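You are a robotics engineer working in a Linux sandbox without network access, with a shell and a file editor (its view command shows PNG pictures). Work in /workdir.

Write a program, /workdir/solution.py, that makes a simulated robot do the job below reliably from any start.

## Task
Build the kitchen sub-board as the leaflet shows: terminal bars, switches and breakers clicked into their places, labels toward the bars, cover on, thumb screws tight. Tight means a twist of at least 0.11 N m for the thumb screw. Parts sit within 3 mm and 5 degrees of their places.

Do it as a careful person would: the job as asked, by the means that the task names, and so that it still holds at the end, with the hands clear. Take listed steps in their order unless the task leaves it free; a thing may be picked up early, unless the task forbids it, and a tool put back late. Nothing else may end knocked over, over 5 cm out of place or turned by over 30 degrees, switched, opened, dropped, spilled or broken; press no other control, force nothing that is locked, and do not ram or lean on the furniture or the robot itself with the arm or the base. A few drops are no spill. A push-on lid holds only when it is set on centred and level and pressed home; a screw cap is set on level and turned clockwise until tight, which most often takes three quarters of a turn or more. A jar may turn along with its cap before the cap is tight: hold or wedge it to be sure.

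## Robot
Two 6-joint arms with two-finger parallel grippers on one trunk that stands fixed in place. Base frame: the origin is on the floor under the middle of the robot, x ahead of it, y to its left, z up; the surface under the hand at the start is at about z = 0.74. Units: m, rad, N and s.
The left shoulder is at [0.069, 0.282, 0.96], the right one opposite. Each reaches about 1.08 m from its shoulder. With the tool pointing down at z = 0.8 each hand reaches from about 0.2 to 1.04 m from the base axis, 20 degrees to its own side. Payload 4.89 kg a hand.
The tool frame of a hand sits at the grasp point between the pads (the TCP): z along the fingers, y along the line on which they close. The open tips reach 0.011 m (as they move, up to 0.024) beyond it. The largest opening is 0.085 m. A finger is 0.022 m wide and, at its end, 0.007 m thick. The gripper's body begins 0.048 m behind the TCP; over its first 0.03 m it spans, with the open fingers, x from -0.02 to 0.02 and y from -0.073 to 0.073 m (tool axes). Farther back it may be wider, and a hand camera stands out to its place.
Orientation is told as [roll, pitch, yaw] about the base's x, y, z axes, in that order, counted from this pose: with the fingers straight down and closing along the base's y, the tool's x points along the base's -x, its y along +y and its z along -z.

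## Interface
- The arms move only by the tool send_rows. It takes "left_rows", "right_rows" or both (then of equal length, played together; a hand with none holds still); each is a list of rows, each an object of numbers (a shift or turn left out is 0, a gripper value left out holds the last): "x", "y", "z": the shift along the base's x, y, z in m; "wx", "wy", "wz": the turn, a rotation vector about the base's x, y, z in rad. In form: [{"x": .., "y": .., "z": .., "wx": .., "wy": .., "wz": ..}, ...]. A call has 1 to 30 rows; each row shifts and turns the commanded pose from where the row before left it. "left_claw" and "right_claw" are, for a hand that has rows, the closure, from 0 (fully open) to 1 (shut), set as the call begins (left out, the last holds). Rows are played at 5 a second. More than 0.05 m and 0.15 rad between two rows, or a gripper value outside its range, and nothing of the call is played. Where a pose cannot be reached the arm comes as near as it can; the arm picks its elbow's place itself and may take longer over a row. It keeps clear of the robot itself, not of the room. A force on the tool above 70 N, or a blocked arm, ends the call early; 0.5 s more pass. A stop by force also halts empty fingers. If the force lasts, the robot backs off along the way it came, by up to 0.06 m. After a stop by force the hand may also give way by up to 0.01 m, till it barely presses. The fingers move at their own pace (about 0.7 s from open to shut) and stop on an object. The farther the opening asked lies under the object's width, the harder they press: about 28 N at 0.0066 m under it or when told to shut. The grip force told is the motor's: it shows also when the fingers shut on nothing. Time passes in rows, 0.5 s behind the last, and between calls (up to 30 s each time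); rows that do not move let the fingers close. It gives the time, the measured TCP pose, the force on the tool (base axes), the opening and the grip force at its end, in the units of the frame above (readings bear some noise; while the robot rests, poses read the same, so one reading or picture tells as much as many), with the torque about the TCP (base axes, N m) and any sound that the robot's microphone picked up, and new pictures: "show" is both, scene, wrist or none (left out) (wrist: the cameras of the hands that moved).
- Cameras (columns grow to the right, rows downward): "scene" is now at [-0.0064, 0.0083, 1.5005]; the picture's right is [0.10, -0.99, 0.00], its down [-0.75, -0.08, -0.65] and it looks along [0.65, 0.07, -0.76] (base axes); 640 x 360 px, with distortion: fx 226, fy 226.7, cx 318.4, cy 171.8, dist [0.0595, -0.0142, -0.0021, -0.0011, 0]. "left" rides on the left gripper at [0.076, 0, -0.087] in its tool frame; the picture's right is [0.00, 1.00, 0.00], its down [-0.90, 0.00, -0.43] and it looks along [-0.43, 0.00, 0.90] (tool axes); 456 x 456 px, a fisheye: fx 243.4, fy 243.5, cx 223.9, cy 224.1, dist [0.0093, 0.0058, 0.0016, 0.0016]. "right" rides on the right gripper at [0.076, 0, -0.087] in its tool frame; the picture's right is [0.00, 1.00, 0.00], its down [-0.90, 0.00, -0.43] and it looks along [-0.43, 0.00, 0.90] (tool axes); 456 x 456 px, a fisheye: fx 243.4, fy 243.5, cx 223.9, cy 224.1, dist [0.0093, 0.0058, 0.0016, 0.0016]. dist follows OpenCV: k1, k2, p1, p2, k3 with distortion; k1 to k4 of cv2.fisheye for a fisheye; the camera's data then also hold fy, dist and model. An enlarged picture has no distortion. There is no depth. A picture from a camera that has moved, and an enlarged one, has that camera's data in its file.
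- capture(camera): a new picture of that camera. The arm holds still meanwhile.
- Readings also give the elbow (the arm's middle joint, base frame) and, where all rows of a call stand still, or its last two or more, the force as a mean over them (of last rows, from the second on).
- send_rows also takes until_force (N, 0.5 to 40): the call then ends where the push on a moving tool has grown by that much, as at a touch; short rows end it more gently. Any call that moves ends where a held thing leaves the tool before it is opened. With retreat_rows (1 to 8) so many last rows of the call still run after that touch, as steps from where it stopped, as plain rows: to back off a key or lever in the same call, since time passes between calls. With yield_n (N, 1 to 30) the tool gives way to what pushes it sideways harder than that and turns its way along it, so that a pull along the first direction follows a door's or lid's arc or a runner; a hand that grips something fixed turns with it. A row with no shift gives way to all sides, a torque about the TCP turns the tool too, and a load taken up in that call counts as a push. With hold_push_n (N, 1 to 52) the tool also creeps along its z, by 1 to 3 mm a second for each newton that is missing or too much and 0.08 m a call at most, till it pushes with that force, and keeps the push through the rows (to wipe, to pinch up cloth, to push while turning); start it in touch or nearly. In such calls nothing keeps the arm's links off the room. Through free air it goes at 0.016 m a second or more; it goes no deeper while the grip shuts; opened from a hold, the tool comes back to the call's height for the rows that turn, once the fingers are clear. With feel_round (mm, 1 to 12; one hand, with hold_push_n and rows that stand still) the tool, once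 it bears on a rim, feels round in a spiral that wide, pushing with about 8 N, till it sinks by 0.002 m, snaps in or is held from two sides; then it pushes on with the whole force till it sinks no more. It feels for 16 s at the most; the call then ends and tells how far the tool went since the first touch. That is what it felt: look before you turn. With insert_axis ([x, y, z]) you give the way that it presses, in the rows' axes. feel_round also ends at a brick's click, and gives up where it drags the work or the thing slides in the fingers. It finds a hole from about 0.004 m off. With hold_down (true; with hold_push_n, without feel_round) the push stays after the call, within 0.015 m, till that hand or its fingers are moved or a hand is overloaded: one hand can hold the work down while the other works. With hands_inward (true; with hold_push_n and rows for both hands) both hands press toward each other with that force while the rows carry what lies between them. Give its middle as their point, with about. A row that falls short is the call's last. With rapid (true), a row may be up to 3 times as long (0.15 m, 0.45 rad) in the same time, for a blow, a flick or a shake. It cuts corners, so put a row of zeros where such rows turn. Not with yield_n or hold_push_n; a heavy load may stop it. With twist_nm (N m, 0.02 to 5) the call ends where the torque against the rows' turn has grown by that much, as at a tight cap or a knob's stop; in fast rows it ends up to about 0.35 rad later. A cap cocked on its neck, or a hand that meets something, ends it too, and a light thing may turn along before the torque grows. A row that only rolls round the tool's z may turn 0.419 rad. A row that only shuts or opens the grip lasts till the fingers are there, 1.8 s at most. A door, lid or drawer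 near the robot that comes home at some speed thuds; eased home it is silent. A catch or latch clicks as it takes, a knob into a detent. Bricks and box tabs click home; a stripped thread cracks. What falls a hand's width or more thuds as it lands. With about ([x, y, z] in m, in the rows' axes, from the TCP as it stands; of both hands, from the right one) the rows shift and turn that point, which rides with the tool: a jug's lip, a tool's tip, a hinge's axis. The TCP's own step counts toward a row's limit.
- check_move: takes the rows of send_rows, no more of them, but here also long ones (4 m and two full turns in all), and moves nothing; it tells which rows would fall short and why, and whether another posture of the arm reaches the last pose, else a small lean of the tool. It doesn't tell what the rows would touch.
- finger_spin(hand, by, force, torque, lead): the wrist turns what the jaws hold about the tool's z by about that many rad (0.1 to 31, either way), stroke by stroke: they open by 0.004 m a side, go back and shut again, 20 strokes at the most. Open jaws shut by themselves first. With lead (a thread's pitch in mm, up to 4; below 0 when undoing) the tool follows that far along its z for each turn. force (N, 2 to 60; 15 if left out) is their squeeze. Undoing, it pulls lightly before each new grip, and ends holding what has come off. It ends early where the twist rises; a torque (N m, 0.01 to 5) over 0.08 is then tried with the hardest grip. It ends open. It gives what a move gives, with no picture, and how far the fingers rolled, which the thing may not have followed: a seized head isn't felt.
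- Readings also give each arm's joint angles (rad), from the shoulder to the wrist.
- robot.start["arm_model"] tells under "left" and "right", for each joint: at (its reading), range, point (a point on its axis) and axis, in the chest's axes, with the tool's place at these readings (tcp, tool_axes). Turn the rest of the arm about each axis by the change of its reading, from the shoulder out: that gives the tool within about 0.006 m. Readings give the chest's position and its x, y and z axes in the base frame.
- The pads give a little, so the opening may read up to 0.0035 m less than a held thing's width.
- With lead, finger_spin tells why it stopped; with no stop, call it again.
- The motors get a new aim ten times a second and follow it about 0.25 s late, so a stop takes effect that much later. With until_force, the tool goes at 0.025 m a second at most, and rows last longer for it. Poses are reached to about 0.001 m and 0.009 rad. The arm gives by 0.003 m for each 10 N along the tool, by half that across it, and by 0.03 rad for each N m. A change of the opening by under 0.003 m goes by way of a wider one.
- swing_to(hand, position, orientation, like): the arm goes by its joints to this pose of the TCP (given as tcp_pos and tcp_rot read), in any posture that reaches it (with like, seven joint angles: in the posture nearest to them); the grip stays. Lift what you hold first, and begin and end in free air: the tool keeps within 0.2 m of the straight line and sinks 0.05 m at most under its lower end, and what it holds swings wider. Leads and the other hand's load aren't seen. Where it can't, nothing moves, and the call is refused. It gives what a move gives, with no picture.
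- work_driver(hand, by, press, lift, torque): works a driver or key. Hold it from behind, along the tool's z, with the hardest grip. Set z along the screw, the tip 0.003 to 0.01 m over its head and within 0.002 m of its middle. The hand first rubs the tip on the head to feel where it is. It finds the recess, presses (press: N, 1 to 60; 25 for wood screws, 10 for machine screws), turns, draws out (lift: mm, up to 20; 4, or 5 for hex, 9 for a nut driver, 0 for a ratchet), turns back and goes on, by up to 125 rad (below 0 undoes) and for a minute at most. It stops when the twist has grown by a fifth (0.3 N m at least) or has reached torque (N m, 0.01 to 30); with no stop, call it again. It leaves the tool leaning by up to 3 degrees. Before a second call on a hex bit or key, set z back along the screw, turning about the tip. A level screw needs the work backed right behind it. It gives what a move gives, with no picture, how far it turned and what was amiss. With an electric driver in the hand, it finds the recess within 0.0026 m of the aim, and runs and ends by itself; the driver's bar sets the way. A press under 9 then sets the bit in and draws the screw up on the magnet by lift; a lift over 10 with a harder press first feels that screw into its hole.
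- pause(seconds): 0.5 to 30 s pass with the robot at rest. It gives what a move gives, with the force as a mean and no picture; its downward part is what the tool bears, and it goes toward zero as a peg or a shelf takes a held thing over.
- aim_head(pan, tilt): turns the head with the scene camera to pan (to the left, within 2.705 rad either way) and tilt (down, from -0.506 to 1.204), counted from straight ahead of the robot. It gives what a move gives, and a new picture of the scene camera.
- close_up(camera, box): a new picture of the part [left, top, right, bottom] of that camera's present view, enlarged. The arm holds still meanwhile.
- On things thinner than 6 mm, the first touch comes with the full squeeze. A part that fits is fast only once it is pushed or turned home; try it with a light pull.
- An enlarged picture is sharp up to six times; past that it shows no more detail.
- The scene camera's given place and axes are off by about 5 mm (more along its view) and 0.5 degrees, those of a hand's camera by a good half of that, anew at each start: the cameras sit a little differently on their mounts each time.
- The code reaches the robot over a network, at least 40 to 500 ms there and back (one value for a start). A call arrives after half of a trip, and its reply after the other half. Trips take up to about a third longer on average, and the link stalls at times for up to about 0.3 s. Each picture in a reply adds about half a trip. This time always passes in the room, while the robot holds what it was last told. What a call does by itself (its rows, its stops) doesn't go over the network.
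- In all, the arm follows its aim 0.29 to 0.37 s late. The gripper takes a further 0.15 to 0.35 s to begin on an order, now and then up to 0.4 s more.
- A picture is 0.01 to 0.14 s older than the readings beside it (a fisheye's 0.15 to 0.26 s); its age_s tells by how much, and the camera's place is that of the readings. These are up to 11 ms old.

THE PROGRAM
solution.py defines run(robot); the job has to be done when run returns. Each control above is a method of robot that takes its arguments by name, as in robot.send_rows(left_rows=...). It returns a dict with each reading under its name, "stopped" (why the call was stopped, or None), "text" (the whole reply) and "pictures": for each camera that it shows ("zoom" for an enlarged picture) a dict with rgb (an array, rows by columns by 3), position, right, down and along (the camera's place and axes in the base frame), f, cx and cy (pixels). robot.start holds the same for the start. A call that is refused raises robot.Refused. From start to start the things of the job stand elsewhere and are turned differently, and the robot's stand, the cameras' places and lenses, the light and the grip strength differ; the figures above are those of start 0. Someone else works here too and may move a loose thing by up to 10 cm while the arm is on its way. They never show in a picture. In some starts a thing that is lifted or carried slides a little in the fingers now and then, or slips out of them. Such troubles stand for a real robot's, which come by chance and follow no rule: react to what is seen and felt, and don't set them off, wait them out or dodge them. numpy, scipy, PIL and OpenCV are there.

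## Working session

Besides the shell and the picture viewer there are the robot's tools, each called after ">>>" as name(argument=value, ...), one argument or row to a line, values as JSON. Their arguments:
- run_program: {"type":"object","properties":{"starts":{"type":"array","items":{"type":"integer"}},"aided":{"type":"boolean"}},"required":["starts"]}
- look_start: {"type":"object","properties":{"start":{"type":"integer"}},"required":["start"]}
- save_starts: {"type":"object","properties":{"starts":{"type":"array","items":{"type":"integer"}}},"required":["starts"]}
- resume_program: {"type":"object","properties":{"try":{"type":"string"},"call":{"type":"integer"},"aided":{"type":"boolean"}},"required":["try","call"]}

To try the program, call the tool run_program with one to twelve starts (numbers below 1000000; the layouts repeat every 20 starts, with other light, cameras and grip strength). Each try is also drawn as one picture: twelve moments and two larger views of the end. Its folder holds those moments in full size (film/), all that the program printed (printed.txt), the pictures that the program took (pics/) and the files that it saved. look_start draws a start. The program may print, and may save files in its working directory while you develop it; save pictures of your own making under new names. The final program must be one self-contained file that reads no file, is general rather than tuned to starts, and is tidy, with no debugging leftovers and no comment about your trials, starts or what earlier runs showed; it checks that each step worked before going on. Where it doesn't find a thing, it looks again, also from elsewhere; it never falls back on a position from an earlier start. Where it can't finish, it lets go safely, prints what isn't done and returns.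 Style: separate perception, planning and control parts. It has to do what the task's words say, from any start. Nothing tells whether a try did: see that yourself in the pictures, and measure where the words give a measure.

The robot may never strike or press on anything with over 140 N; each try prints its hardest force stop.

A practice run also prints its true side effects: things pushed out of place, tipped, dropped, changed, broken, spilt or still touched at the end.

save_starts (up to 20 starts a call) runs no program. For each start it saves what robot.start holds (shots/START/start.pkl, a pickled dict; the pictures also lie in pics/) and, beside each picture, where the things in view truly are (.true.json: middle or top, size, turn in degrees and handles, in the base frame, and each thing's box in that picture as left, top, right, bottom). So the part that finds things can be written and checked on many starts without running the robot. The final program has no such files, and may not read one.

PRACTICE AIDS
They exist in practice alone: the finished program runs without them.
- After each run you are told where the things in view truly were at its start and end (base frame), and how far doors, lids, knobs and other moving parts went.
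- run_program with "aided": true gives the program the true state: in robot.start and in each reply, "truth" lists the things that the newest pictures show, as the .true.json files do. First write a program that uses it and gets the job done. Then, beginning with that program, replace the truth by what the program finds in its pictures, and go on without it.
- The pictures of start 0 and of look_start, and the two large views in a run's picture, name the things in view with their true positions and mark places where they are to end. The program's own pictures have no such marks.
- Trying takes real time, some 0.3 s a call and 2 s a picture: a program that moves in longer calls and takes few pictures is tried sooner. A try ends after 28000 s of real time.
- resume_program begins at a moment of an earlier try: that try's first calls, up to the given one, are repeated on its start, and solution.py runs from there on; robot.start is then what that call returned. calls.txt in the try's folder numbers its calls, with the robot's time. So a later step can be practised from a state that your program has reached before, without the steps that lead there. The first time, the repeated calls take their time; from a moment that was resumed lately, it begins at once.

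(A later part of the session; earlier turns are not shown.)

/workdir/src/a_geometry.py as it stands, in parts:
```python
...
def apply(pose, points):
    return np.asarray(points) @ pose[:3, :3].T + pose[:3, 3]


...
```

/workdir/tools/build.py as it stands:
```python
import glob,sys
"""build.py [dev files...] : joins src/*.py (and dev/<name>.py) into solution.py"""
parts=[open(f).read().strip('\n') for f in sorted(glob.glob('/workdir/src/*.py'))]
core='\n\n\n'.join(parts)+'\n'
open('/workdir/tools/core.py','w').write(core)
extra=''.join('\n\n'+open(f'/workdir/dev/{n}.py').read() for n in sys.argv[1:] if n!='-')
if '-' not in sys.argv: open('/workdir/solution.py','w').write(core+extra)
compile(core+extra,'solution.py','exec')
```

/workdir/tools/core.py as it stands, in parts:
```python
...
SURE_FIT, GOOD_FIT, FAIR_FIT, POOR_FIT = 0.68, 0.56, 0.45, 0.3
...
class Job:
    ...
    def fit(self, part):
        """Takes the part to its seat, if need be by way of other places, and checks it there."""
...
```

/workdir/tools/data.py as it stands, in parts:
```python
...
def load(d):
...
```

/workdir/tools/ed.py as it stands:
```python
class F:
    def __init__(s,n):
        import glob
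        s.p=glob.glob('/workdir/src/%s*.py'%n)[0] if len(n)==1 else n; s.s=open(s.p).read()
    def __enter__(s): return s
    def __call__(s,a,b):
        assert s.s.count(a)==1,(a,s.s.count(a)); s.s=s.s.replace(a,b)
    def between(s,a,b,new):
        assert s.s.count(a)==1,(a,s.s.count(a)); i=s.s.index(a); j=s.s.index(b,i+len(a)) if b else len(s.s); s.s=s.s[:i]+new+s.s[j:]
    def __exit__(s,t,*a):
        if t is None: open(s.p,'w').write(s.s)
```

```bash
cd /workdir; cat src/g_job.py
```

```text
# ======================================================================================
# The job
# ======================================================================================

STATIONS = {"left": ((0.58, 0.22), (0.81, 0.22), (0.81, 0.56), (0.58, 0.56)),
            "right": ((0.58, -0.12), (0.81, -0.12), (0.81, -0.46), (0.58, -0.46))}
MORE_STATIONS = {"left": ((0.42, 0.3), (0.7, 0.05), (0.7, 0.4), (0.7, 0.72), (0.42, 0.6)),
                 "right": ((0.42, -0.1), (0.7, -0.29), (0.7, -0.62), (0.42, -0.45))}
STATION_HEIGHT = 0.35
SIDE_STEPS = ((-0.1, 0), (0.01, 0.12), (0.01, -0.12))
# For calibration: how the hand leans forward and outward, its roll, and where the box is in the camera's frame.
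SQUINTS = ((0, 0, 0, (0, -0.04, 0.22)), (0, 0, 1.7, (0.12, -0.08, 0.26)), (0, 0.4, 0.8, (0, -0.05, 0.36)),
           (0.4, 0, 0, (0, -0.13, 0.25)), (0, 0, -1.7, (-0.12, -0.08, 0.26)), (0, -0.4, -0.8, (0, -0.03, 0.24)),
           (0, 0, 2.6, (0, -0.04, 0.3)), (-0.3, 0, 0, (0, -0.04, 0.3)))
# Where one push after another aims, in mm from the seat along the box's x and y.
AIMS = ((0, 0), (0.7, 0), (-0.7, 0), (0, 0.7), (0, -0.7), (0, 0), (1.5, 0), (-1.5, 0), (1, 0.8), (-1, -0.8),
        (1, -0.8), (-1, 0.8), (0, 0), (2, 0.5), (-2, -0.5), (0, 1.4), (0, -1.4), (2, -0.5), (-2, 0.5), (0, 0))
TRIES = 8
MOST_STROKES, MOST_WRINGS = 60, 6
GIVE = 0.1 * MM     # how far the turning hand follows each newton of sideways pull, to get over the screw's axis


def around(thing, pose, border):
    """The corners of a box around the thing at this pose, with a border at its sides."""
    corners = apply(pose, thing.shape.corners)
    low, high = corners.min(0) - (border, border, 0), corners.max(0) + (border, border, 0)
    return np.array(list(itertools.product(*zip(low, high))))


class Job:
    def __init__(self, robot):
        self.scene = Scene()
        self.head = Head(robot)
        self.hands = {name: Hand(robot, name) for name in STATIONS}
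        self.has_stock = False
        self.setbacks = Counter()           # for each step
        self.tight = []                     # the thumb screws that have taken the twist
        self.shunned = defaultdict(list)    # for each part, the tool poses at which grasps have failed
        self.taken_from = None              # where the part in the hand lay

    # ---- getting about

    def travel(self, hand, goal):
        hand.follow(route(hand.rig, hand.aim, goal, self.scene, self.scene.obstacles(hand.load)))

    def hover(self, hand, pose):
        """Brings the hand to travelling height over the pose, or as near to that as is free."""
        self.travel(hand, perch(hand.rig, pose, self.scene, self.scene.obstacles(hand.load)))

    def station(self, x, y, height=STATION_HEIGHT):
        return shift(x, y, self.scene.table_z + height) @ DOWN

    def park(self, hand):
        goal = self.station(0.42, 0.64 * hand.arm.side)
        if apart(hand.pose, goal)[0] > 0.02:
            self.travel(hand, goal)

    def use(self, name):
        """That hand, once the other is out of its way."""
        for other in self.hands.values():
            if other.name != name:
                self.park(other)
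        return self.hands[name]

    def hand_for(self, place):
        """The hand that is to look at a place: the one on that side or, near the middle, the one that is nearer."""
        return self.use(min(self.hands.values(), key=lambda hand: 0.2 * np.linalg.norm(hand.pose[:3, 3] - place)
                            - hand.arm.side * (place[1] - 0.04)).name)

    # ---- looking

    def survey(self, stations):
        """Wide pictures from the stations."""
        views = []
        for name, places in stations.items():
            for x, y in places:
                hand = self.use(name)
                self.hover(hand, self.station(x, y))
                hand.spread(WIDEST)
                views.append(hand.look())
        return views

    def inspect(self, points):
        """Enlarged pictures of the points, from several sides."""
        middle, views = points.mean(0), []
        hand = self.hand_for(middle)
        for dx, dy in SIDE_STEPS:
            self.hover(hand, self.station(max(middle[0] + dx, 0.36), middle[1] + dy, 0.26))
            hand.spread(WIDEST)
            views.append(hand.look(points))
        return views

    def locate(self, thing, views, thorough=False):
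        """Notes the thing's pose, or None. A part that is not plain from the views is inspected."""
        scene = self.scene
        if not isinstance(thing, Part):
            scene.search(thing, views)
            return
        for fit in scene.candidates(thing, views, thorough):
            thing.pose = fit.pose
            if fit.weight > SURE_FIT:
                return
            close = self.inspect(around(thing, thing.pose, 0.03))
            fit = scene.best_fit_at(thing, scene.sights(close, thing), thing.middle[:2], thorough)
            if fit.weight > GOOD_FIT:
                thing.pose = fit.pose
                scene.track(thing, close + views, GOOD_FIT)
                return
        thing.pose = None

    def find(self, thing):
        """Looks for a thing that is not where it was: around its last place, then all over the table."""
        thing.lose()
        views = []
        if thing.last_place is not None:
            guess = resting(thing.shape, Z, 0, np.r_[thing.last_place[:2], self.scene.table_z])
            views = self.inspect(around(thing, guess, 0.11))
        for stations, thorough in (({}, False), ({}, True), (STATIONS, False), (MORE_STATIONS, False), ({}, True)):
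            views += self.survey(stations)
            if views:
                self.locate(thing, views, thorough)
            if thing.pose is not None:
                return
        raise Setback(f"the {thing.name} is not to be found")

    def calibrate(self, name):
        """Finds how a hand's camera sits, from pictures of the box taken at several angles and distances."""
        scene, box, views = self.scene, self.scene.box, []
        if box.pose is None:
            self.find(box)
        hand = self.use(name)
        for forward, outward, roll, seen_at in SQUINTS:
            side = hand.arm.side
            pose = hand.arm.pose_at(box.middle, unit(np.array([forward, outward * side, -1])), roll)
            pose = shift(*(box.middle - apply(pose @ hand.mount, seen_at))) @ pose
            if len(views) < 6 and hand.rig.slack([pose], scene.obstacles(), 0.03) > 0.015:
                self.travel(hand, pose)
                views.append(hand.look(apply(box.pose, box.shape.corners)))
        if not scene.calibrate(hand.camera, views):
            raise Setback("the pictures of the box do not agree")

    def take_stock(self):
        """Surveys the table, calibrates both hand cameras and finds everything."""
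        scene = self.scene = Scene()
        views = self.survey(STATIONS)
        for hand in self.hands.values():
            self.park(hand)
        head_views = [self.head.look(pan, 0.62) for pan in (0.2, -0.3)]
        for camera in (self.head.camera, *(hand.camera for hand in self.hands.values())):
            camera.balance([view for view in views + head_views if view.camera is camera], scene.table_z)
        scene.measure_table(views)
        scene.search(scene.box, views, rough=True)
        for stand in scene.stands:
            scene.search_stand(stand, views + head_views)
        for name in self.hands:
            self.calibrate(name)
        scene.sharpen_stands(views)
        for thing in sorted(scene.parts, key=lambda part: part.colour in ("slate", "dark")) + scene.boards:
            self.locate(thing, views)
        scene.search_block(views)
        self.has_stock = True

    def check_part(self, hand, part, border):
        """Brings a loose part's pose up to date. Tells whether it is still where it was."""
        before = part.pose
        if not self.scene.track(part, [hand.look(around(part, before, border))], keep_height=part.is_round):
            self.find(part)
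        distance, angle = apart(before, part.pose)
        return distance < 4 * MM and angle * part.shape.radius < 4 * MM

    def check_hold(self, hand):
        """Measures how the part sits in the fingers. Tells whether it could be made out."""
        part = hand.load
        found = self.scene.track_held(part, hand.look(around(part, part.pose, 6 * MM)), hand.pose)
        hand.hold = inv(hand.pose) @ part.pose
        return found

    def check_box(self, hand, part, border):
        """Measures where the box is, by the surroundings of the part's seat. Tells whether it is still where it was."""
        scene, before = self.scene, self.scene.box.pose
        if not any(scene.track(scene.box, [hand.look(around(part, before @ part.seat, b))]) for b in (border, 0.15)):
            raise Setback("the box is not where it was")
        return apart(before, scene.box.pose)[0] < 4 * MM

    def check_fitted(self):
        """Inspects the fitted parts that can still be got at. Those out of their seats count as loose again."""
        scene, box = self.scene, self.scene.box
        covered = any(part.mouth for part in scene.fitted)
        parts = [part for part in scene.fitted if (part.is_round or not covered) and part not in self.tight]
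        views = self.inspect(around(box, box.pose, 0)) if parts else []
        scene.track(box, views)
        for part in parts:
            scene.review(part, views)

    # ---- handling

    def grasp(self, part):
        """Takes hold of the part where it is. Returns the hand and the plan. Grasps that fail are shunned."""
        shunned = self.shunned[part]
        if part.pose is None:
            self.find(part)
        if part.is_round and not self.scene.track_screw(part, self.inspect(around(part, part.pose, 0.02))):
            self.find(part)
        for _ in range(4):
            plan = Planner(self.scene, part, [hand.arm for hand in self.hands.values()]).first_transfer(shunned)
            shunned.append(part.pose @ plan.tool)
            hand = self.use(plan.arm.name)
            ready = plan.tool @ shift(z=-standoff(part, plan.tool, plan.opening))
            self.hover(hand, part.pose @ ready)
            hand.spread(plan.opening)
            if self.check_part(hand, part, 0.035):
                self.travel(hand, part.pose @ ready)
                if self.check_part(hand, part, 0.012):
                    break
            shunned.pop()
        else:
            raise Setback("it is never where it was seen last")
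        grip = part.pose @ plan.tool
        hand.feel(part.pose @ ready @ shift(z=6 * MM), 4)
        if hand.feel(grip, 4) and apart(hand.pose, grip)[0] > 3 * MM:
            hand.follow([part.pose @ ready])
            raise Setback("a finger met something on the way down")
        self.taken_from, part.clicked = part.pose, False
        hand.take(part, plan.width)
        hand.hold = squared(hand.hold, inv(plan.tool))
        shunned.pop()
        return hand, plan

    def lift(self, hand):
        if hand.feel(shift(z=0.025) @ hand.aim, 8):
            hand.load.clicked = not hand.load.mouth and self.scene.is_near_seat(hand.load)
            self.let_go(hand)
            raise Setback("it is stuck where it lies")

    def let_go(self, hand):
        """Opens the fingers a little and draws the hand back from the part."""
        part, opening = hand.load, hand.width + 2 * RELEASE_GAP
        back = standoff(part, inv(hand.hold), opening)
        hand.spread(opening)
        hand.follow([hand.aim @ shift(z=-back)])

    def set_down(self, hand, targets=()):
        """Sets what the hand holds down at one of the targets, or else at any free place."""
        scene, part = self.scene, hand.load
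        self.hover(hand, hand.aim)
        self.check_hold(hand)
        tool, obstacles = inv(hand.hold), scene.obstacles(part)
        others = [turned_around(part, *rest) for rest in itertools.product(part.rests, free_places(scene, part))]
        for group, rise in itertools.product((targets, *others, [self.taken_from]), (0, 4 * MM)):
            upright = [shift(z=rise) @ target for target in group if lean(target @ tool) < MOST_LEAN + 0.2]
            choice = best_put(hand.arm, upright, tool, hand.width, obstacles)
            if choice:
                goal = choice[1] @ tool
                self.travel(hand, shift(z=0.015) @ goal)
                hand.feel(shift(z=-5 * MM) @ goal, 3, 3 * MM)
                self.let_go(hand)
                if part.is_round:
                    part.lose()     # it settles and may roll
                return
        raise Setback("there is no place to set it down")

    def seated_tool(self, hand, seat):
        """Where the tool is once its load sits at this seat, if the hand has room there."""
        goal = self.scene.box.pose @ seat @ inv(hand.hold)
        if Rig(hand.arm, hand.width).slack([goal], self.scene.obstacles(hand.load)) < -3 * MM:
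            raise Setback("held as it is, the hand has no room at the seat")
        return goal

    def check_load(self, hand, border):
        """Measures the hold and the box. Tells whether both are about as they were."""
        before = hand.hold
        if not self.check_hold(hand):
            raise Setback("it does not sit in the fingers as it should")
        return self.check_box(hand, hand.load, border) and apart(before, hand.hold)[0] < 4 * MM

    def insert(self, hand, seat):
        """Brings the hand's load over its seat and pushes it home."""
        part, box = hand.load, self.scene.box
        for _ in range(3):
            self.hover(hand, self.seated_tool(hand, seat))
            if self.check_load(hand, 0.07):
                break
        start = shift(*box.pose[:3, :3] @ part.lead_in) @ self.seated_tool(hand, seat)
        self.travel(hand, shift(z=max(0.0, hand.aim[2, 3] - start[2, 3])) @ start)
        for attempt in range(len(AIMS)):
            met = hand.feel(start, 4)
            if met:
                hand.follow([shift(z=6 * MM) @ hand.aim])
            steady = self.check_load(hand, 0.04)
            goal = self.seated_tool(hand, seat)
            if steady and not met and self.push_home(hand, goal, attempt):
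                return
            start = shift(*box.pose[:3, :3] @ part.lead_in) @ goal
            start[2, 3] = start[2, 3] if met else goal[2, 3] + part.lead_in[2]
        raise Setback("it does not go into its seat")

    def push_home(self, hand, goal, attempt):
        """One push from over the seat. Tells whether the part went home; if not, it is lifted again.
        Later attempts aim a little to one side or another."""
        part = hand.load
        goal = shift(*self.scene.box.pose[:3, :2] @ AIMS[attempt] * MM) @ goal
        hand.feel(shift(z=min(part.lead_in[2], hand.aim[2, 3] - goal[2, 3])) @ goal, 4, 2 * MM)
        if (self.ease_in if part.mouth else self.click_in)(hand, goal[2, 3]):
            return True
        hand.feel(shift(z=goal[2, 3] + part.lead_in[2] - hand.aim[2, 3]) @ hand.aim, 7, 2 * MM)
        return False

    @staticmethod
    def click_in(hand, z):
        """Pushes the hand down to the height z. Tells whether its load has clicked in or bears a light pull."""
        part = hand.load
        for force in (part.push, 1.3 * part.push):
            hand.press(z, force)
            if part.clicked:
                return hand.pose[2, 3] - z < 2.5 * MM
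        if hand.pose[2, 3] - z < 1.2 * MM and hand.feel(shift(z=5 * MM) @ hand.aim, 3, 0.3 * MM):
            hand.press(z, part.push)
            part.clicked = True
        return part.clicked

    @staticmethod
    def ease_in(hand, z):
        """Lowers the hand to the height z, jiggling the load once it is guided. Tells whether it got there."""
        part = hand.load
        hand.press(z, part.push)
        if not part.is_round and 0 < hand.pose[2, 3] - z - part.mouth < 6 * MM:    # it lies flat and can slide in
            hand.jiggle()
        for _ in range(3):
            if 2.5 * MM < hand.pose[2, 3] - z < part.mouth:
                hand.jiggle()
        if part.is_round and hand.pose[2, 3] - z < 3.5 * MM:     # its thread takes only at the hole's bottom
            hand.press(z, 2 * part.push)
        return hand.pose[2, 3] - z <= 2.5 * MM

    def fit(self, part):
        """Takes the part to its seat, if need be by way of other places, and checks it there."""
        scene = self.scene
        if not (scene.is_seated(part) and (part.mouth or part.clicked)):
            hand, plan = self.grasp(part)
            for _ in range(MOST_REGRASPS + 2):
                if not plan.to_seat:
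                    self.lift(hand)
                    self.set_down(hand, [plan.target])
                    hand, plan = self.grasp(part)
            if not plan.to_seat:
                self.let_go(hand)
                raise Setback("setting it down does not bring it nearer to its seat")
            if scene.is_seated(part, above=9 * MM):
                seat = scene.seat_of(part, part.pose)
                home = self.push_home(hand, self.seated_tool(hand, seat), 0)
            else:
                seat, home = scene.seat_of(part, plan.target), False
            if not home:
                self.lift(hand)
                self.insert(hand, seat)
            self.let_go(hand)
            hand.spread(max(hand.opening, 0.06))
            if not scene.shows_seated(part, hand.look(around(part, scene.box.pose @ seat, 0.04))):
                raise Setback("it is not seen in its seat")
        scene.join(part)

    def tighten(self, screw):
        """Runs a thumb screw down, stroke by stroke, until it takes the twist that makes it tight."""
        scene, box = self.scene, self.scene.box
        arm, tool = plan_turning(scene, screw, [hand.arm for hand in self.hands.values()])
        hand = self.use(arm.name)
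        for height in (0.09, 0.025):
            self.travel(hand, shift(z=height) @ box.pose @ tool)
            hand.spread(SCREW_HEAD + 2 * RELEASE_GAP)
            self.check_box(hand, screw, 0.07)
        grip = levelled(box.pose, scene.table_z) @ tool
        hand.feel(shift(z=0.02) @ grip, 4)
        if hand.feel(grip, 4) and apart(hand.pose, grip)[0] > 3 * MM:
            raise Setback("a finger met something on the way down")
        try:
            twist = self.run_down(hand, grip)
        finally:
            hand.spread(SCREW_HEAD + 2 * RELEASE_GAP)
            hand.follow([shift(z=0.03) @ hand.aim])
        if twist < TIGHT:
            raise Setback("it does not get tight")
        views = self.inspect(around(screw, box.pose @ screw.seat, 0.02))
        if scene.depth_of(screw, views) < SCREW_TRAVEL - 2 * MM:
            raise Setback("it is hard to turn, but its head is not down")
        print(f"The {screw.name} is tight at {twist:.2f} N m.")
        self.tight.append(screw)

    @staticmethod
    def run_down(hand, grip):
        """Turns a screw until it bears a firm twist, or a tight one twice in a row. Returns the twist that it bore."""
        twists = [0.0]
        for _ in range(MOST_STROKES):
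            resists = hand.stroke(grip, SCREW_HEAD)
            grip = shift(*hand.force[:2] * GIVE) @ grip
            if resists:
                twists.append(hand.wring(grip, SCREW_HEAD))
                if twists[-1] > FIRM or min(twists[-2:]) >= TIGHT or len(twists) > MOST_WRINGS:
                    break
        return twists[-1]

    # ---- the whole

    def free_hands(self):
        for hand in self.hands.values():
            if hand.load and hand.feel(shift(z=0.02) @ hand.aim, 7, 2 * MM):
                self.let_go(hand)
            if hand.load:
                self.set_down(hand)
            self.hover(hand, hand.aim)

    def recover(self):
        """Frees both hands and brings the scene up to date."""
        scene = self.scene
        self.free_hands()
        for part in scene.loose:
            if part.clicked and scene.is_near_seat(part):
                scene.join(part)
        views = self.survey(STATIONS)
        large = [part for part in scene.loose if not part.tumbles]     # these may lie on the box and hide it
        for thing in (*large, scene.box, *(part for part in scene.loose if part.tumbles)):
            if thing.pose is None and thing.last_place is None:
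                continue
            if thing.pose is None or not scene.track(thing, views, GOOD_FIT if thing.is_round else FAIR_FIT):
                self.find(thing)
        self.check_fitted()

    def steps_left(self):
        """The steps that are not done, in their order: what each is called, how it is done, and to what.
        The screws may be tightened in any order, so they take turns after setbacks."""
        fitting = [(f"fitting the {part.name}", self.fit, part) for part in self.scene.loose]
        tightening = [(f"tightening the {screw.name}", self.tighten, screw)
                      for screw in self.scene.parts if screw.is_round and screw not in self.tight]
        return fitting + sorted(tightening, key=lambda step: self.setbacks[step[0]])

    def build(self):
        """Does one step after the other. After a setback it sees how things stand and goes on from there."""
        upset = False
        while self.steps_left():
            what, step, part = self.steps_left()[0]
            try:
                if not self.has_stock:
                    self.take_stock()
                elif upset:
                    self.recover()
                else:
                    step(part)
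                upset = False
            except Setback as setback:
                print(f"{what}: {setback}")
                self.setbacks[what] += 1
                upset = True
                if self.setbacks[what] >= TRIES:
                    raise

    def withdraw(self):
        """Sets down what is still held and takes the hands away."""
        try:
            self.free_hands()
            for hand in self.hands.values():
                self.park(hand)
        except Setback as setback:
            print(f"taking the hands away: {setback}")


def run(robot):
    job = Job(robot)
    try:
        job.build()
    except Setback as reason:
        print(f"Given up: {reason}")
    job.withdraw()
    undone = [what for what, *_ in job.steps_left()]
    print("Not done: " + "; ".join(undone) if undone else "The sub-board is built.")
```

```bash
cd /workdir; cat tools/t4.py tools/t5.py; nproc
```

```text
from data import *
import core
last={}
_f=core.follow_up
def fu(*a,**k):
    last['f']=f=_f(*a,**k); return f
core.follow_up=fu
runs=sys.argv[2:]; out=[]
for d in runs:
    R=Run('../runs/'+d); cur=None; n=0
    for i,r in enumerate(R.V):
        if i<22 or not any(f[0]=='back box' for f in r['fits']) or len(r['fitted'])<9: continue
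        T=R.truth(i).get('back box')
        if not T: continue
        if r['load'] is None and abs(r['opening']-0.085)<0.002: continue
        n=n+1 if r['load'] else 0
        if n>8: continue
        s=R.scene(i,False); v=R.view(i)
        row=dict(run=d,i=i,load=r['load'],nf=len(r['fitted']),true=T[0]['centre'],yaw=T[0]['yaw'],lean=lean(r['tool']))
        if cur is not None: s.box.pose=cur
        ok=s.track(s.box,[v]); cur=s.box.pose; f=last['f']
        row['new']=(f.pose,f.edges,f.colours); row['old']=tuple([f for f in r['fits'] if f[0]=='back box'][0][1:])
        if not ok: print('lost',d,i,f.edges,f.colours)
        out.append(row)
pickle.dump(out,open(sys.argv[1],'wb'))
from data import *
D=pickle.load(open('b1.pkl','rb'))+pickle.load(open('b2.pkl','rb'))
keys=[k for k in D[0] if isinstance(D[0][k],tuple)]
def cls(r): 
    l=r['load'] or 'none'
    return 'cover' if l=='cover' else 'screw' if 'screw' in l else 'bar' if 'bar' in l else ('none+c' if r['nf']>8 else 'none') if l=='none' else 'switch'
yaw=lambda P:np.arctan2(P[1,0],P[0,0])
for c in sorted(set(map(cls,D))):
    rows=[r for r in D if cls(r)==c]; print(c,len(rows))
    for k in keys:
        e=np.array([apply(r[k][0],(0,0,0.0355))-r['true'] for r in rows])*1e3
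        ref=[np.median([ (yaw(q['old'][0])-yaw(r[k][0])+np.pi)%(2*np.pi)-np.pi for q in D if q['run']==r['run'] and abs(q['i']-r['i'])<25]) for r in rows]
        n=np.hypot(*e[:,:2].T); print('  ',k,'rms %.2f p95 %.2f max %.1f z %.2f yaw rms %.1f max %.1f  e %.2f'%(np.sqrt((n**2).mean()),np.percentile(n,95),n.max(),e[:,2].std(),np.std(ref)*1e3,np.abs(ref).max()*1e3,np.mean([r[k][1] for r in rows])))
2
```

```bash
cd /workdir; export OMP_NUM_THREADS=1 OPENBLAS_NUM_THREADS=1
cat > tools/e1.py <<'E'
from ed import F
with F('d') as r:
    r("""    A fit that is farther off has to be better by the lead.\"\"\"""","""    A fit that is farther off has to be better by the lead than a fair one that is near.\"\"\"""")
    r("""fit = other if other.merit > fit.merit + lead else fit""","""fit = other if other.merit > fit.merit + lead * (fit.merit > FAIR_FIT) else fit""")
E
PYTHONPATH=tools python tools/e1.py; python tools/build.py -; cd tools; (python t4.py b1.pkl 032_start837 031_start803 &  python t4.py b2.pkl 028_start711 032_start821; wait); python t5.py
```

```text
none+c 24
   new rms 1.04 p95 1.45 max 1.9 z 0.26 yaw rms 2.2 max 8.3  e 0.70
   old rms 1.35 p95 2.25 max 2.9 z 0.90 yaw rms 3.0 max 7.1  e 0.75
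screw 26
   new rms 1.40 p95 1.83 max 2.8 z 0.60 yaw rms 3.1 max 8.4  e 0.63
   old rms 1.83 p95 2.78 max 2.9 z 0.81 yaw rms 3.6 max 9.5  e 0.68
```

```bash
cd /workdir; cat src/c_perception.py
```

```text
# ======================================================================================
# Perception
# ======================================================================================

# Each colour's usual tints, as mean and spread of the three values that tints() gives.
PALETTE = (
    ("block", (0.014, 0.018, 0.16), (0.008, 0.014, 0.13)),
    ("block", (0.033, 0.066, -0.41), (0.011, 0.021, 0.21)),
    ("blue", (-0.113, -0.405, -0.32), (0.010, 0.026, 0.25)),
    ("blue", (-0.093, -0.345, -0.49), (0.013, 0.031, 0.22)),
    ("board", (0.001, 0.039, 0.13), (0.008, 0.014, 0.14)),
    ("board", (0.010, 0.056, -0.10), (0.008, 0.014, 0.19)),
    ("brass", (-0.024, 0.003, -0.51), (0.040, 0.112, 0.21)),
    ("brass", (-0.012, -0.039, -0.14), (0.014, 0.046, 0.20)),
    ("card", (-0.022, -0.078, 0.15), (0.011, 0.022, 0.28)),
    ("dark", (-0.016, -0.081, -0.92), (0.021, 0.042, 0.22)),
    ("dark", (-0.042, -0.141, -0.77), (0.011, 0.020, 0.18)),
    ("green", (-0.206, -0.054, -0.44), (0.027, 0.024, 0.19)),
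    ("green", (-0.203, 0.025, -0.83), (0.040, 0.024, 0.15)),
    ("grey", (-0.051, -0.154, 0.15), (0.008, 0.014, 0.22)),
    ("grey", (-0.042, -0.132, -0.13), (0.009, 0.019, 0.24)),
    ("label", (-0.002, -0.086, 0.21), (0.065, 0.081, 0.19)),
    ("label", (-0.042, -0.132, 0.33), (0.008, 0.013, 0.19)),
    ("orange", (0.164, 0.192, -0.33), (0.018, 0.033, 0.24)),
    ("orange", (0.197, 0.256, -0.49), (0.015, 0.036, 0.20)),
    ("paper", (-0.033, -0.104, 0.22), (0.008, 0.014, 0.25)),
    ("paper", (-0.043, -0.129, 0.36), (0.008, 0.014, 0.25)),
    ("paper", (-0.054, -0.160, 0.40), (0.008, 0.014, 0.25)),
    ("purple", (0.042, -0.317, -0.21), (0.013, 0.022, 0.20)),
    ("purple", (0.038, -0.238, -0.51), (0.014, 0.025, 0.20)),
    ("red", (0.304, 0.106, -0.48), (0.045, 0.029, 0.18)),
    ("red", (0.396, 0.168, -0.65), (0.042, 0.030, 0.18)),
    ("slate", (-0.039, -0.121, -0.47), (0.009, 0.022, 0.20)),
    ("slate", (-0.053, -0.162, -0.26), (0.008, 0.015, 0.24)),
    ("steel", (-0.051, -0.150, 0.05), (0.009, 0.018, 0.16)),
    ("steel", (-0.032, -0.101, -0.09), (0.012, 0.029, 0.18)),
    ("table", (0.002, 0.005, -0.12), (0.008, 0.013, 0.16)),
    ("table", (-0.005, -0.009, 0.06), (0.008, 0.013, 0.12)),
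    ("teal", (-0.241, -0.270, -0.32), (0.025, 0.020, 0.16)),
    ("teal", (-0.186, -0.190, -0.45), (0.023, 0.037, 0.17)),
    ("white", (-0.026, -0.078, -0.09), (0.009, 0.024, 0.20)),
    ("white", (-0.044, -0.135, 0.43), (0.008, 0.015, 0.19)),
    ("yellow", (0.007, 0.237, -0.11), (0.011, 0.046, 0.15)),
    ("yellow", (0.027, 0.291, -0.36), (0.014, 0.034, 0.14)),
    ("table", (0.010, 0.020, -0.60), (0.015, 0.030, 0.30)),
    ("other", (0.000, -0.100, 0.00), (0.300, 0.300, 1.00)),
)
COLOURS = sorted({row[0] for row in PALETTE})
PIXEL_OFFSET = (-0.15, -0.47)   # of an enlarged picture's middle from the stated one


def tints(rgb, table):
    """Redness, yellowness and log brightness of colours, taken relative to the table's colour."""
    red, green, blue = np.moveaxis((rgb + 4) / (table + 4), -1, 0)
    total = red + green + blue
    return np.stack([(red - green) / total, (red + green - 2 * blue) / (2 * total), np.log(total / 3)], -1)


def doubt(shifts, turns, axes=np.eye(3)):
    """A pose's uncertainty as a matrix, from its spreads in mm and rad along and about the axes."""
    return np.kron(np.eye(2), axes) * np.r_[np.broadcast_to(shifts, 3) * MM, np.broadcast_to(turns, 3)]


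def moved(shape, pose, steps):
    """The pose after each step; steps turn the shape about its middle."""
    steps = np.reshape(steps, (-1, 6))
    poses = np.tile(np.eye(4), (len(steps), 1, 1))
    poses[:, :3, :3] = Rotation.from_rotvec(steps[:, 3:]).as_matrix() @ pose[:3, :3]
    poses[:, :3, 3] = apply(pose, shape.middle) + steps[:, :3] - poses[:, :3, :3] @ shape.middle
    return poses


def resting(shape, up, yaw, place):
    """The pose in which the shape stands with its direction up on top, its middle over the place."""
    pose = turn(Z * yaw) @ swing(up, Z)
    lowest = apply(pose, shape.corners)[:, 2].min()
    return shift(*(place - np.r_[apply(pose, shape.middle)[:2], lowest])) @ pose


@dataclass
class Camera:
    """What has been learnt of a camera: its true pose in its stated one, and the table's colour in it."""
    correction: np.ndarray = field(default_factory=frame)
    table: np.ndarray = None

    def balance(self, views, table_z):
        x, y = np.mgrid[0.3:0.85:0.005, -0.6:0.5:0.005]
        points = np.c_[x.ravel(), y.ravel(), np.full(x.size, table_z)]
        samples = np.concatenate([sample(v.rgb, v.project(points)[v.holds(points)]) for v in views])
        self.table = np.median(samples, 0)
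        for width in (0.05, 0.03, 0.02):
            self.table = np.median(samples[np.hypot(*tints(samples, self.table)[:, :2].T) < width], 0)


def sample(image, pixels):
    """The image's values at the pixels, interpolated."""
    rows = np.moveaxis(pixels[..., ::-1], -1, 0)
    return np.stack([ndimage.map_coordinates(layer, rows, order=1, mode="nearest")
                     for layer in np.moveaxis(image, 2, 0)], -1)


def stated_pose(picture):
    axes = Rotation.from_matrix(np.column_stack([picture[k] for k in ("right", "down", "along")]))
    return frame(axes.as_matrix(), picture["position"])


class View:
    """An enlarged picture. robot_parts are the (shape, pose) of the robot that may show in it."""

    def __init__(self, picture, camera, robot_parts=()):
        self.rgb = np.asarray(picture["rgb"], np.float32)
        self.camera, self.robot_parts = camera, list(robot_parts)
        self.stated, self.f = stated_pose(picture), picture["f"]
        self.centre = np.array([picture["cx"], picture["cy"]]) + PIXEL_OFFSET
        self.size = np.array(self.rgb.shape[1::-1])

    @property
    def pose(self):
        return self.stated @ self.camera.correction

    def pixels(self, local):
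        return self.centre + self.f * local[..., :2] / np.maximum(local[..., 2:], 1e-3)

    def project(self, points):
        return self.pixels(apply(inv(self.pose), points))

    def holds(self, points, border=3):
        pixels = self.project(points)
        return ((pixels > border) & (pixels < self.size - 1 - border)).all(-1)

    def distance(self, points):
        return np.linalg.norm(points - self.pose[:3, 3], axis=-1)

    def cast(self, shape, pose, pixels):
        """Shape.cast through the pixels, and the rays' start and directions in the shape's frame."""
        local = inv(pose) @ self.pose
        rays = unit(np.c_[(pixels - self.centre) / self.f, np.ones(len(pixels))]) @ local[:3, :3].T
        return (*shape.cast(local[:3, 3], rays), local[:3, 3], rays)

    @cached_property
    def likeness(self):
        """For each colour a half-size map, from 0 to 1, of how well it explains the picture."""
        values = tints(cv2.pyrDown(self.rgb), self.camera.table).astype(np.float32)
        maps = np.zeros((len(COLOURS), *values.shape[:2]), np.float32)
        for colour, mean, spread in PALETTE:
            squares = (((values - np.float32(mean)) / np.float32(spread)) ** 2).sum(2)
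            maps[COLOURS.index(colour)] += (1 + squares / 6) ** -4.5 / np.prod(spread)
        maps[COLOURS.index("table")] *= 3
        return (maps / maps.max(0)) ** 0.5

    def like(self, colours, pixels):
        """The likeness of the pixels to the colours (indices into COLOURS)."""
        column, row = np.moveaxis(np.clip(pixels / 2 + 0.5, 0, (self.size - 1) // 2).astype(int), -1, 0)
        return self.likeness[colours, row, column]

    @cached_property
    def slopes(self):
        """The colour gradients along columns and rows, in units of the picture's usual gradient."""
        smooth = cv2.GaussianBlur(self.rgb, (0, 0), 0.9)
        slopes = np.dstack([cv2.Sobel(smooth, cv2.CV_32F, *order) for order in ((1, 0), (0, 1))])
        return slopes / max(np.median(np.linalg.norm(slopes, axis=2)), 1e-3)


class Sight:
    """A view, with the depth and colour of what is known to stand in it."""
    CELL = 4

    def __init__(self, view, things):
        self.view = view
        grid = np.dstack(np.meshgrid(*(np.arange(0, n + self.CELL, self.CELL) for n in view.size)))
        depth, self.colours = np.full(grid.shape[:2], np.inf), np.full(grid.shape[:2], "nothing")
        for shape, pose in view.robot_parts + [(thing.shape, thing.pose) for thing in things]:
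            corners = view.project(apply(pose, shape.corners))
            inside = ((grid >= corners.min(0)) & (grid <= corners.max(0))).all(2)
            if inside.any():
                run, piece = view.cast(shape, pose, grid[inside])[:2]
                self.colours[inside] = np.where(run < depth[inside], shape.colours[piece], self.colours[inside])
                depth[inside] = np.minimum(depth[inside], run)
        self.depth = ndimage.minimum_filter(depth, 3)

    def _cells(self, pixels):
        column, row = np.moveaxis((np.clip(pixels, 0, self.view.size - 1) / self.CELL + 0.5).astype(int), -1, 0)
        return row, column

    def expects(self, colour, pixels):
        """Whether something known, of this colour or printed on, shows at the pixels."""
        return ndimage.maximum_filter(np.isin(self.colours, (colour, "paper", "label")), 3)[self._cells(pixels)]

    def clear_beyond(self, points):
        """The points' pixels, and how far the sight is clear beyond each; far below 0 outside the picture."""
        local = apply(inv(self.view.pose), points)
        pixels = self.view.pixels(local)
        inside = (np.clip(pixels, 3, self.view.size - 4) == pixels).all(-1)
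        near = np.linalg.norm(local, axis=-1) * (1 - 2 * self.CELL / self.view.f) - 2 * MM
        return pixels, np.where(inside, self.depth[self._cells(pixels)] - near, -1)

    def shows(self, points):
        return self.clear_beyond(points)[1] > 0


class Patches:
    """Points on the side of a shape that faces a sight, with their colours. Those of the rim around
    the shape count against it."""

    def __init__(self, sight, shape, pose, count):
        self.sight, view = sight, sight.view
        corners = view.project(apply(pose, shape.corners))
        low, high = np.clip([corners.min(0), corners.max(0)], -0.4 * view.size, 1.4 * view.size)
        step = max(np.sqrt(np.prod(high - low) / count), (high - low).max() / 60, 1.0)
        rim = max(0.11 * np.sqrt(np.prod(high - low)), 2.1 * step)
        grid = np.dstack(np.meshgrid(*(np.arange(a - rim, b + rim, step) for a, b in zip(low, high))))
        depth, piece, _, eye, rays = view.cast(shape, pose, grid.reshape(-1, 2))
        gap, nearest = ndimage.distance_transform_edt((piece < 0).reshape(grid.shape[:2]), return_indices=True)
        nearest = np.ravel_multi_index(nearest.reshape(2, -1), gap.shape, mode="clip")
        keep = (gap.ravel() < rim / step) & (piece[nearest] >= 0)
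        names, colours = np.unique(shape.colours[piece[nearest[keep]]], return_inverse=True)
        on_shape = piece[keep] >= 0
        areas = np.bincount(colours[on_shape], minlength=len(names)) + 4.0
        self.points = eye + rays[keep] * depth[nearest[keep], None]
        self.colours = np.array([COLOURS.index(name) for name in names], int)[colours]
        self.weights = np.where(on_shape, 1, -0.6) / np.sqrt(areas[colours])
        self.gains = np.maximum(self.weights, 0)

    def read(self, poses):
        """For each pose and point: whether it shows, and how like its colour the picture is there."""
        points = self.points @ poses[:, :3, :3].transpose(0, 2, 1) + poses[:, None, :3, 3]
        pixels, clear = self.sight.clear_beyond(points)
        return clear > 0, self.sight.view.like(self.colours, pixels)


def colour_scorer(sights, shape, pose, count):
    """A function that tells how much the colours speak for poses near this one; hidden parts say nothing."""
    patches = [Patches(sight, shape, pose, count) for sight in sights]
    most = sum(p.gains.sum() for p in patches) + 1.0

    def scores(poses):
        readings = [(p.weights, *p.read(poses)) for p in patches]
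        return sum((shown * (like - 0.4)) @ weights for weights, shown, like in readings) / most

    return scores


def colour_match(sights, shape, pose):
    """How well the colours that show agree, 1 at best, and how much of the shape the best sight shows."""
    agreed, seen, shares = 0.0, 1.0, [0.0]
    for patches in (Patches(sight, shape, pose, 1000) for sight in sights):
        shown, like = (values[0] for values in patches.read(pose[None]))
        agreed, seen = agreed + (shown * like) @ patches.weights, seen + shown @ patches.gains
        shares.append(shown @ patches.gains / (patches.gains.sum() + 1e-9))
    return agreed / seen, max(shares)


def fit_colours(sights, shape, pose, spread):
    """The pose near this one at which the colours agree best."""
    random = np.random.default_rng(0)
    for _ in range(2):
        scorer = colour_scorer(sights, shape, pose, 600)
        mean, width = np.zeros(6), np.ones(6)
        for _ in range(5):
            draws = mean + width * random.normal(size=(100, 6))
            scores = scorer(moved(shape, pose, draws @ spread.T)) - 0.002 * (draws ** 2).sum(1)
            best = draws[np.argsort(scores)[-14:]]
            mean, width = best.mean(0), 0.35 * width + 0.75 * best.std(0)
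        pose, spread = moved(shape, pose, spread @ mean)[0], spread * 0.5
    return pose


class Outline:
    """The edges that a sight shows of a shape, and the picture's edges that belong to them."""

    def __init__(self, sight, shape, pose):
        self.view = view = sight.view
        points, along = shape.edges(apply(inv(pose), view.pose[:3, 3]))
        shown = sight.shows(apply(pose, points))
        self.points, self.along = points[shown], along[shown]
        pixels, normals, grain = self._drawn(pose)
        one, two = (view.cast(shape, pose, pixels + side * normals)[:3] for side in (-1, 1))
        distance, slack = view.distance(apply(pose, self.points)), 5 * grain + 0.3 * MM
        nearest = np.minimum(one[0], two[0])
        contrast = shape.colours[one[1]] != shape.colours[two[1]]
        crease = (one[2] != two[2]) | (np.maximum(one[0], two[0]) > nearest + 2 * slack)
        keep = (np.abs(nearest - distance) < slack) & (contrast | crease)
        self.points, self.along, self.plain = self.points[keep], self.along[keep], contrast[keep]

    def _drawn(self, pose):
        """The points' pixels, the edges' normals in the picture, and a pixel's size at each point."""
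        local = inv(self.view.pose) @ pose
        points = apply(local, self.points)
        pixels = self.view.pixels(points)
        ahead = unit(self.view.pixels(apply(local, self.points + self.along * 1e-5)) - pixels)
        return pixels, ahead[:, ::-1] * (1, -1), points[:, 2] / self.view.f

    def match(self, pose, reach):
        """Finds each point's edge along its normal, within reach mm or, at least, that many pixels."""
        pixels, self.normals, grain = self._drawn(pose)
        self.scale = np.maximum(MM / grain, 1.5)
        span = np.linspace(-1, 1, 21)
        offsets = span * (reach * self.scale + 1)[:, None]
        slopes = sample(self.view.slopes, pixels[:, None] + offsets[..., None] * self.normals[:, None])
        across = slopes[..., :3] * self.normals[:, None, :1] + slopes[..., 3:] * self.normals[:, None, 1:]
        strength = np.linalg.norm(across, axis=2)
        before, at, after = strength[:, :-2], strength[:, 1:-1], strength[:, 2:]
        merit = ((at > before) & (at >= after)) * np.sqrt(at) * np.exp(-1.5 * span[1:-1] ** 2)
        best = np.arange(len(pixels)), merit.argmax(1)
        peak = 0.5 * (after - before)[best] / np.maximum((2 * at - before - after)[best], 1e-6)
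        offset = offsets[:, 1:-1][best] + np.clip(peak, -0.5, 0.5) * (offsets[:, 1] - offsets[:, 0])
        self.found = pixels + offset[:, None] * self.normals
        self.trust = np.clip((at[best] * (merit[best] > 0) - 1) / 2, 0, 1)

    def misses(self, pose):
        """How far each point lies from its edge, in mm or, where pixels are coarse, in 1.5 pixels."""
        return ((self.view.project(apply(pose, self.points)) - self.found) * self.normals).sum(1) / self.scale

    def rates(self, pose, middle):
        """The change of the misses with a step of the shape about its middle, and with one of the camera."""
        points = apply(pose, self.points)
        local = apply(inv(self.view.pose), points)
        pull = np.c_[self.normals, -(self.normals * local[:, :2]).sum(1) / local[:, 2]]
        pull *= (self.view.f / local[:, 2] / self.scale)[:, None]
        outer = pull @ self.view.pose[:3, :3].T
        return np.c_[outer, np.cross(points - middle, outer), -pull, -np.cross(local, pull)]


@dataclass
class Fit:
    pose: np.ndarray = None
    edges: float = 0.0      # the share of the plain edges that were found where the pose puts them
    colours: float = 0.0
    seen: float = 0.0

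    @property
    def merit(self):
        return (self.edges + self.colours) / 2

    @property
    def weight(self):
        """The merit, less for what is mostly hidden."""
        return self.merit * min(1.0, 0.55 + 0.6 * self.seen)


def fit_edges(sights, shape, pose, spread, reach=2.0, camera=None):
    """Draws the shape's edges onto the pictures' edges, from a pose that is known to within spread.
    If a camera is given, its correction is fitted too."""
    unknowns = 12 if camera else 6
    firmness = np.diag(np.r_[np.zeros(6), [(3 * MM) ** -2] * 3, [0.006 ** -2] * 3])[:unknowns, :unknowns]
    firmness[:6, :6] = np.linalg.inv(spread @ spread.T)
    total = np.zeros(unknowns)
    for stage, width in enumerate(np.geomspace(reach, 0.7, 5)):
        if stage % 2 == 0:
            outlines = [Outline(sight, shape, pose) for sight in sights]
        for outline in outlines:
            outline.match(pose, width)
        trust = np.concatenate([o.trust for o in outlines])
        for _ in range(3):
            misses = np.concatenate([o.misses(pose) for o in outlines])
            rates = np.concatenate([o.rates(pose, apply(pose, shape.middle)) for o in outlines])[:, :unknowns]
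            weighted = rates.T * (trust / (1 + (misses / (0.3 * width)) ** 2) ** 2 / 0.6 ** 2)
            step = -np.linalg.solve(weighted @ rates + firmness, weighted @ misses + firmness @ total)
            total += step
            pose = moved(shape, pose, step[:6])[0]
            if camera:
                camera.correction = camera.correction @ nudge(frame(), step[6:])
    plain = np.concatenate([o.plain for o in outlines])
    met = (trust * (np.abs(misses) < 0.5))[plain]
    return Fit(pose, met.sum() / (len(met) + 5), *colour_match(sights, shape, pose))


def fit_mount(camera, shape, pose, sightings):
    """Sets the camera's correction, and returns the shape's level pose, that best explain the (view, pose)
    at which the shape was seen in each view by itself."""
    targets = [(view, view.project(apply(seen, shape.corners))) for view, seen in sightings]
    sizes = np.array([0.02, 0.02, 5 * MM, 1e-4, 1e-4, 0.1, *[3 * MM] * 3, *[0.006] * 3])

    def misses(unknowns):
        camera.correction = nudge(frame(), (unknowns * sizes)[6:])
        corners = apply(nudge(pose, (unknowns * sizes)[:6]), shape.corners)
        return np.concatenate([unknowns, *((view.project(corners) - seen).ravel() / 3 for view, seen in targets)])

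    best = optimize.least_squares(misses, np.zeros(12), loss="soft_l1").x
    misses(best)
    return nudge(pose, (best * sizes)[:6])
```

```bash
cd /workdir/tools; export OMP_NUM_THREADS=1 OPENBLAS_NUM_THREADS=1
cat > t6.py <<'E'
from data import *
D=pickle.load(open('b1.pkl','rb'))+pickle.load(open('b2.pkl','rb'))
for r in D:
    e=(apply(r['new'][0],(0,0,0.0355))-r['true'])*1e3
    print(r['run'],r['i'],r['load'],'lean %.2f'%r['lean'],'new %.2f %.2f'%r['new'][1:],'old %.2f %.2f'%r['old'][1:3],np.round(e,1))
E
python t6.py
```

```text
032_start837 123 first thumb screw lean 0.79 new 0.53 0.57 old 0.61 0.57 [ 0.5 -0.8  1.2]
032_start837 125 first thumb screw lean 0.79 new 0.69 0.55 old 0.44 0.54 [-0.9 -1.6  0.7]
032_start837 126 None lean 0.79 new 0.60 0.56 old 0.52 0.56 [-1.  -1.7  0.4]
032_start837 133 second thumb screw lean 0.01 new 0.39 0.58 old 0.30 0.58 [-0.9 -0.8  1.4]
032_start837 134 second thumb screw lean 0.01 new 0.41 0.49 old 0.44 0.50 [-0.3 -1.1  0. ]
032_start837 136 second thumb screw lean 0.01 new 0.56 0.46 old 0.60 0.46 [-0.  -1.   0.1]
032_start837 137 None lean 0.00 new 0.66 0.52 old 0.82 0.54 [ 1.  -0.7 -0.1]
032_start837 138 None lean 0.01 new 0.81 0.60 old 0.80 0.58 [ 1.2 -0.3 -0.1]
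032_start837 139 None lean 0.00 new 0.79 0.60 old 0.80 0.60 [ 1.2 -0.3  0.1]
032_start837 143 None lean 0.00 new 0.80 0.76 old 0.80 0.76 [ 1.   0.4 -0.1]
032_start837 144 None lean 0.00 new 0.83 0.77 old 0.81 0.77 [ 1.2  0.7 -0.1]
031_start803 97 first thumb screw lean 0.00 new 0.38 0.57 old 0.38 0.57 [1.2 0.5 0.1]
031_start803 99 first thumb screw lean 0.00 new 0.59 0.57 old 0.73 0.56 [0.9 1.3 1. ]
031_start803 100 None lean 0.00 new 0.61 0.63 old 0.79 0.64 [ 1.1  0.9 -0.3]
031_start803 107 second thumb screw lean 0.00 new 0.71 0.65 old 0.74 0.62 [ 0.8 -0.5 -0.2]
031_start803 109 second thumb screw lean 0.00 new 0.80 0.62 old 0.88 0.62 [ 0.9 -0.7 -0.4]
031_start803 111 second thumb screw lean 0.00 new 0.83 0.63 old 0.90 0.63 [ 0.9 -1.  -0.4]
031_start803 113 second thumb screw lean 0.00 new 0.75 0.62 old 0.84 0.63 [ 0.  -1.  -0.5]
031_start803 114 None lean 0.00 new 0.84 0.65 old 0.89 0.65 [ 0.5 -1.  -0.4]
031_start803 115 None lean 0.00 new 0.59 0.58 old 0.62 0.61 [-0.1 -0.9 -0.5]
031_start803 116 None lean 0.00 new 0.44 0.64 old 0.68 0.63 [-0.4 -1.2 -0.4]
031_start803 120 None lean 0.01 new 0.61 0.62 old 0.77 0.58 [-0.  -0.1 -0.7]
031_start803 121 None lean 0.00 new 0.51 0.59 old 0.74 0.60 [ 0.   0.  -0.6]
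028_start711 111 first thumb screw lean 0.01 new 0.37 0.60 old 0.38 0.60 [-0.9  2.6 -0.2]
028_start711 113 first thumb screw lean 0.01 new 0.84 0.50 old 0.74 0.52 [-0.3  0.5 -0.2]
028_start711 114 None lean 0.01 new 0.81 0.61 old 0.82 0.63 [ 0.3  0.5 -0.1]
028_start711 121 second thumb screw lean 0.00 new 0.74 0.66 old 0.75 0.64 [-0.3  1.2  0.1]
028_start711 123 second thumb screw lean 0.00 new 0.84 0.66 old 0.88 0.66 [-0.3  1.2 -0.2]
028_start711 124 None lean 0.00 new 0.84 0.69 old 0.89 0.67 [-0.3  1.2 -0.2]
028_start711 125 None lean 0.01 new 0.77 0.71 old 0.86 0.73 [-0.3  1.   0.1]
028_start711 126 None lean 0.01 new 0.81 0.65 old 0.67 0.68 [-0.4 -0.  -0. ]
028_start711 127 None lean 0.00 new 0.78 0.65 old 0.82 0.69 [-0.2  0.8 -0.3]
028_start711 128 None lean 0.00 new 0.66 0.56 old 0.73 0.55 [-0.2  1.  -0.2]
032_start821 124 first thumb screw lean 0.00 new 0.62 0.73 old 0.62 0.73 [ 1.6 -0.3 -0.6]
032_start821 126 first thumb screw lean 0.00 new 0.54 0.69 old 0.55 0.69 [ 1.4 -0.5 -0.7]
032_start821 128 first thumb screw lean 0.01 new 0.58 0.65 old 0.50 0.65 [ 1.1 -0.6 -0.8]
032_start821 130 first thumb screw lean 0.00 new 0.57 0.66 old 0.88 0.62 [ 1.1 -0.5 -0.7]
032_start821 132 first thumb screw lean 0.01 new 0.57 0.67 old 0.70 0.64 [ 1.1 -0.7 -0.6]
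032_start821 134 first thumb screw lean 0.00 new 0.59 0.68 old 0.89 0.63 [ 1.2 -0.5 -0.7]
032_start821 136 first thumb screw lean 0.01 new 0.54 0.63 old 0.74 0.61 [ 1.2 -0.6 -0.7]
032_start821 138 first thumb screw lean 0.00 new 0.60 0.69 old 0.89 0.66 [ 1.3 -0.6 -0.7]
032_start821 208 None lean 0.00 new 0.64 0.71 old 0.74 0.73 [ 1.2 -0.8 -0.4]
032_start821 215 second thumb screw lean 0.00 new 0.70 0.76 old 0.74 0.78 [ 1.1 -0.8 -0.5]
032_start821 217 second thumb screw lean 0.00 new 0.73 0.72 old 0.77 0.73 [ 1.5 -0.6 -0.5]
032_start821 219 second thumb screw lean 0.01 new 0.82 0.72 old 0.82 0.72 [ 1.7 -0.8 -0.4]
032_start821 220 None lean 0.01 new 0.88 0.73 old 0.89 0.73 [ 0.7 -0.8 -0.6]
032_start821 221 None lean 0.01 new 0.68 0.71 old 0.67 0.71 [ 0.5 -0.1 -0.4]
032_start821 222 None lean 0.01 new 0.61 0.75 old 0.64 0.73 [ 0.4 -0.1 -0.7]
032_start821 226 None lean 0.01 new 0.70 0.76 old 0.60 0.75 [ 0.2 -0.4 -0.5]
032_start821 227 None lean 0.00 new 0.64 0.70 old 0.59 0.73 [ 0.1 -0.4 -0.3]
```

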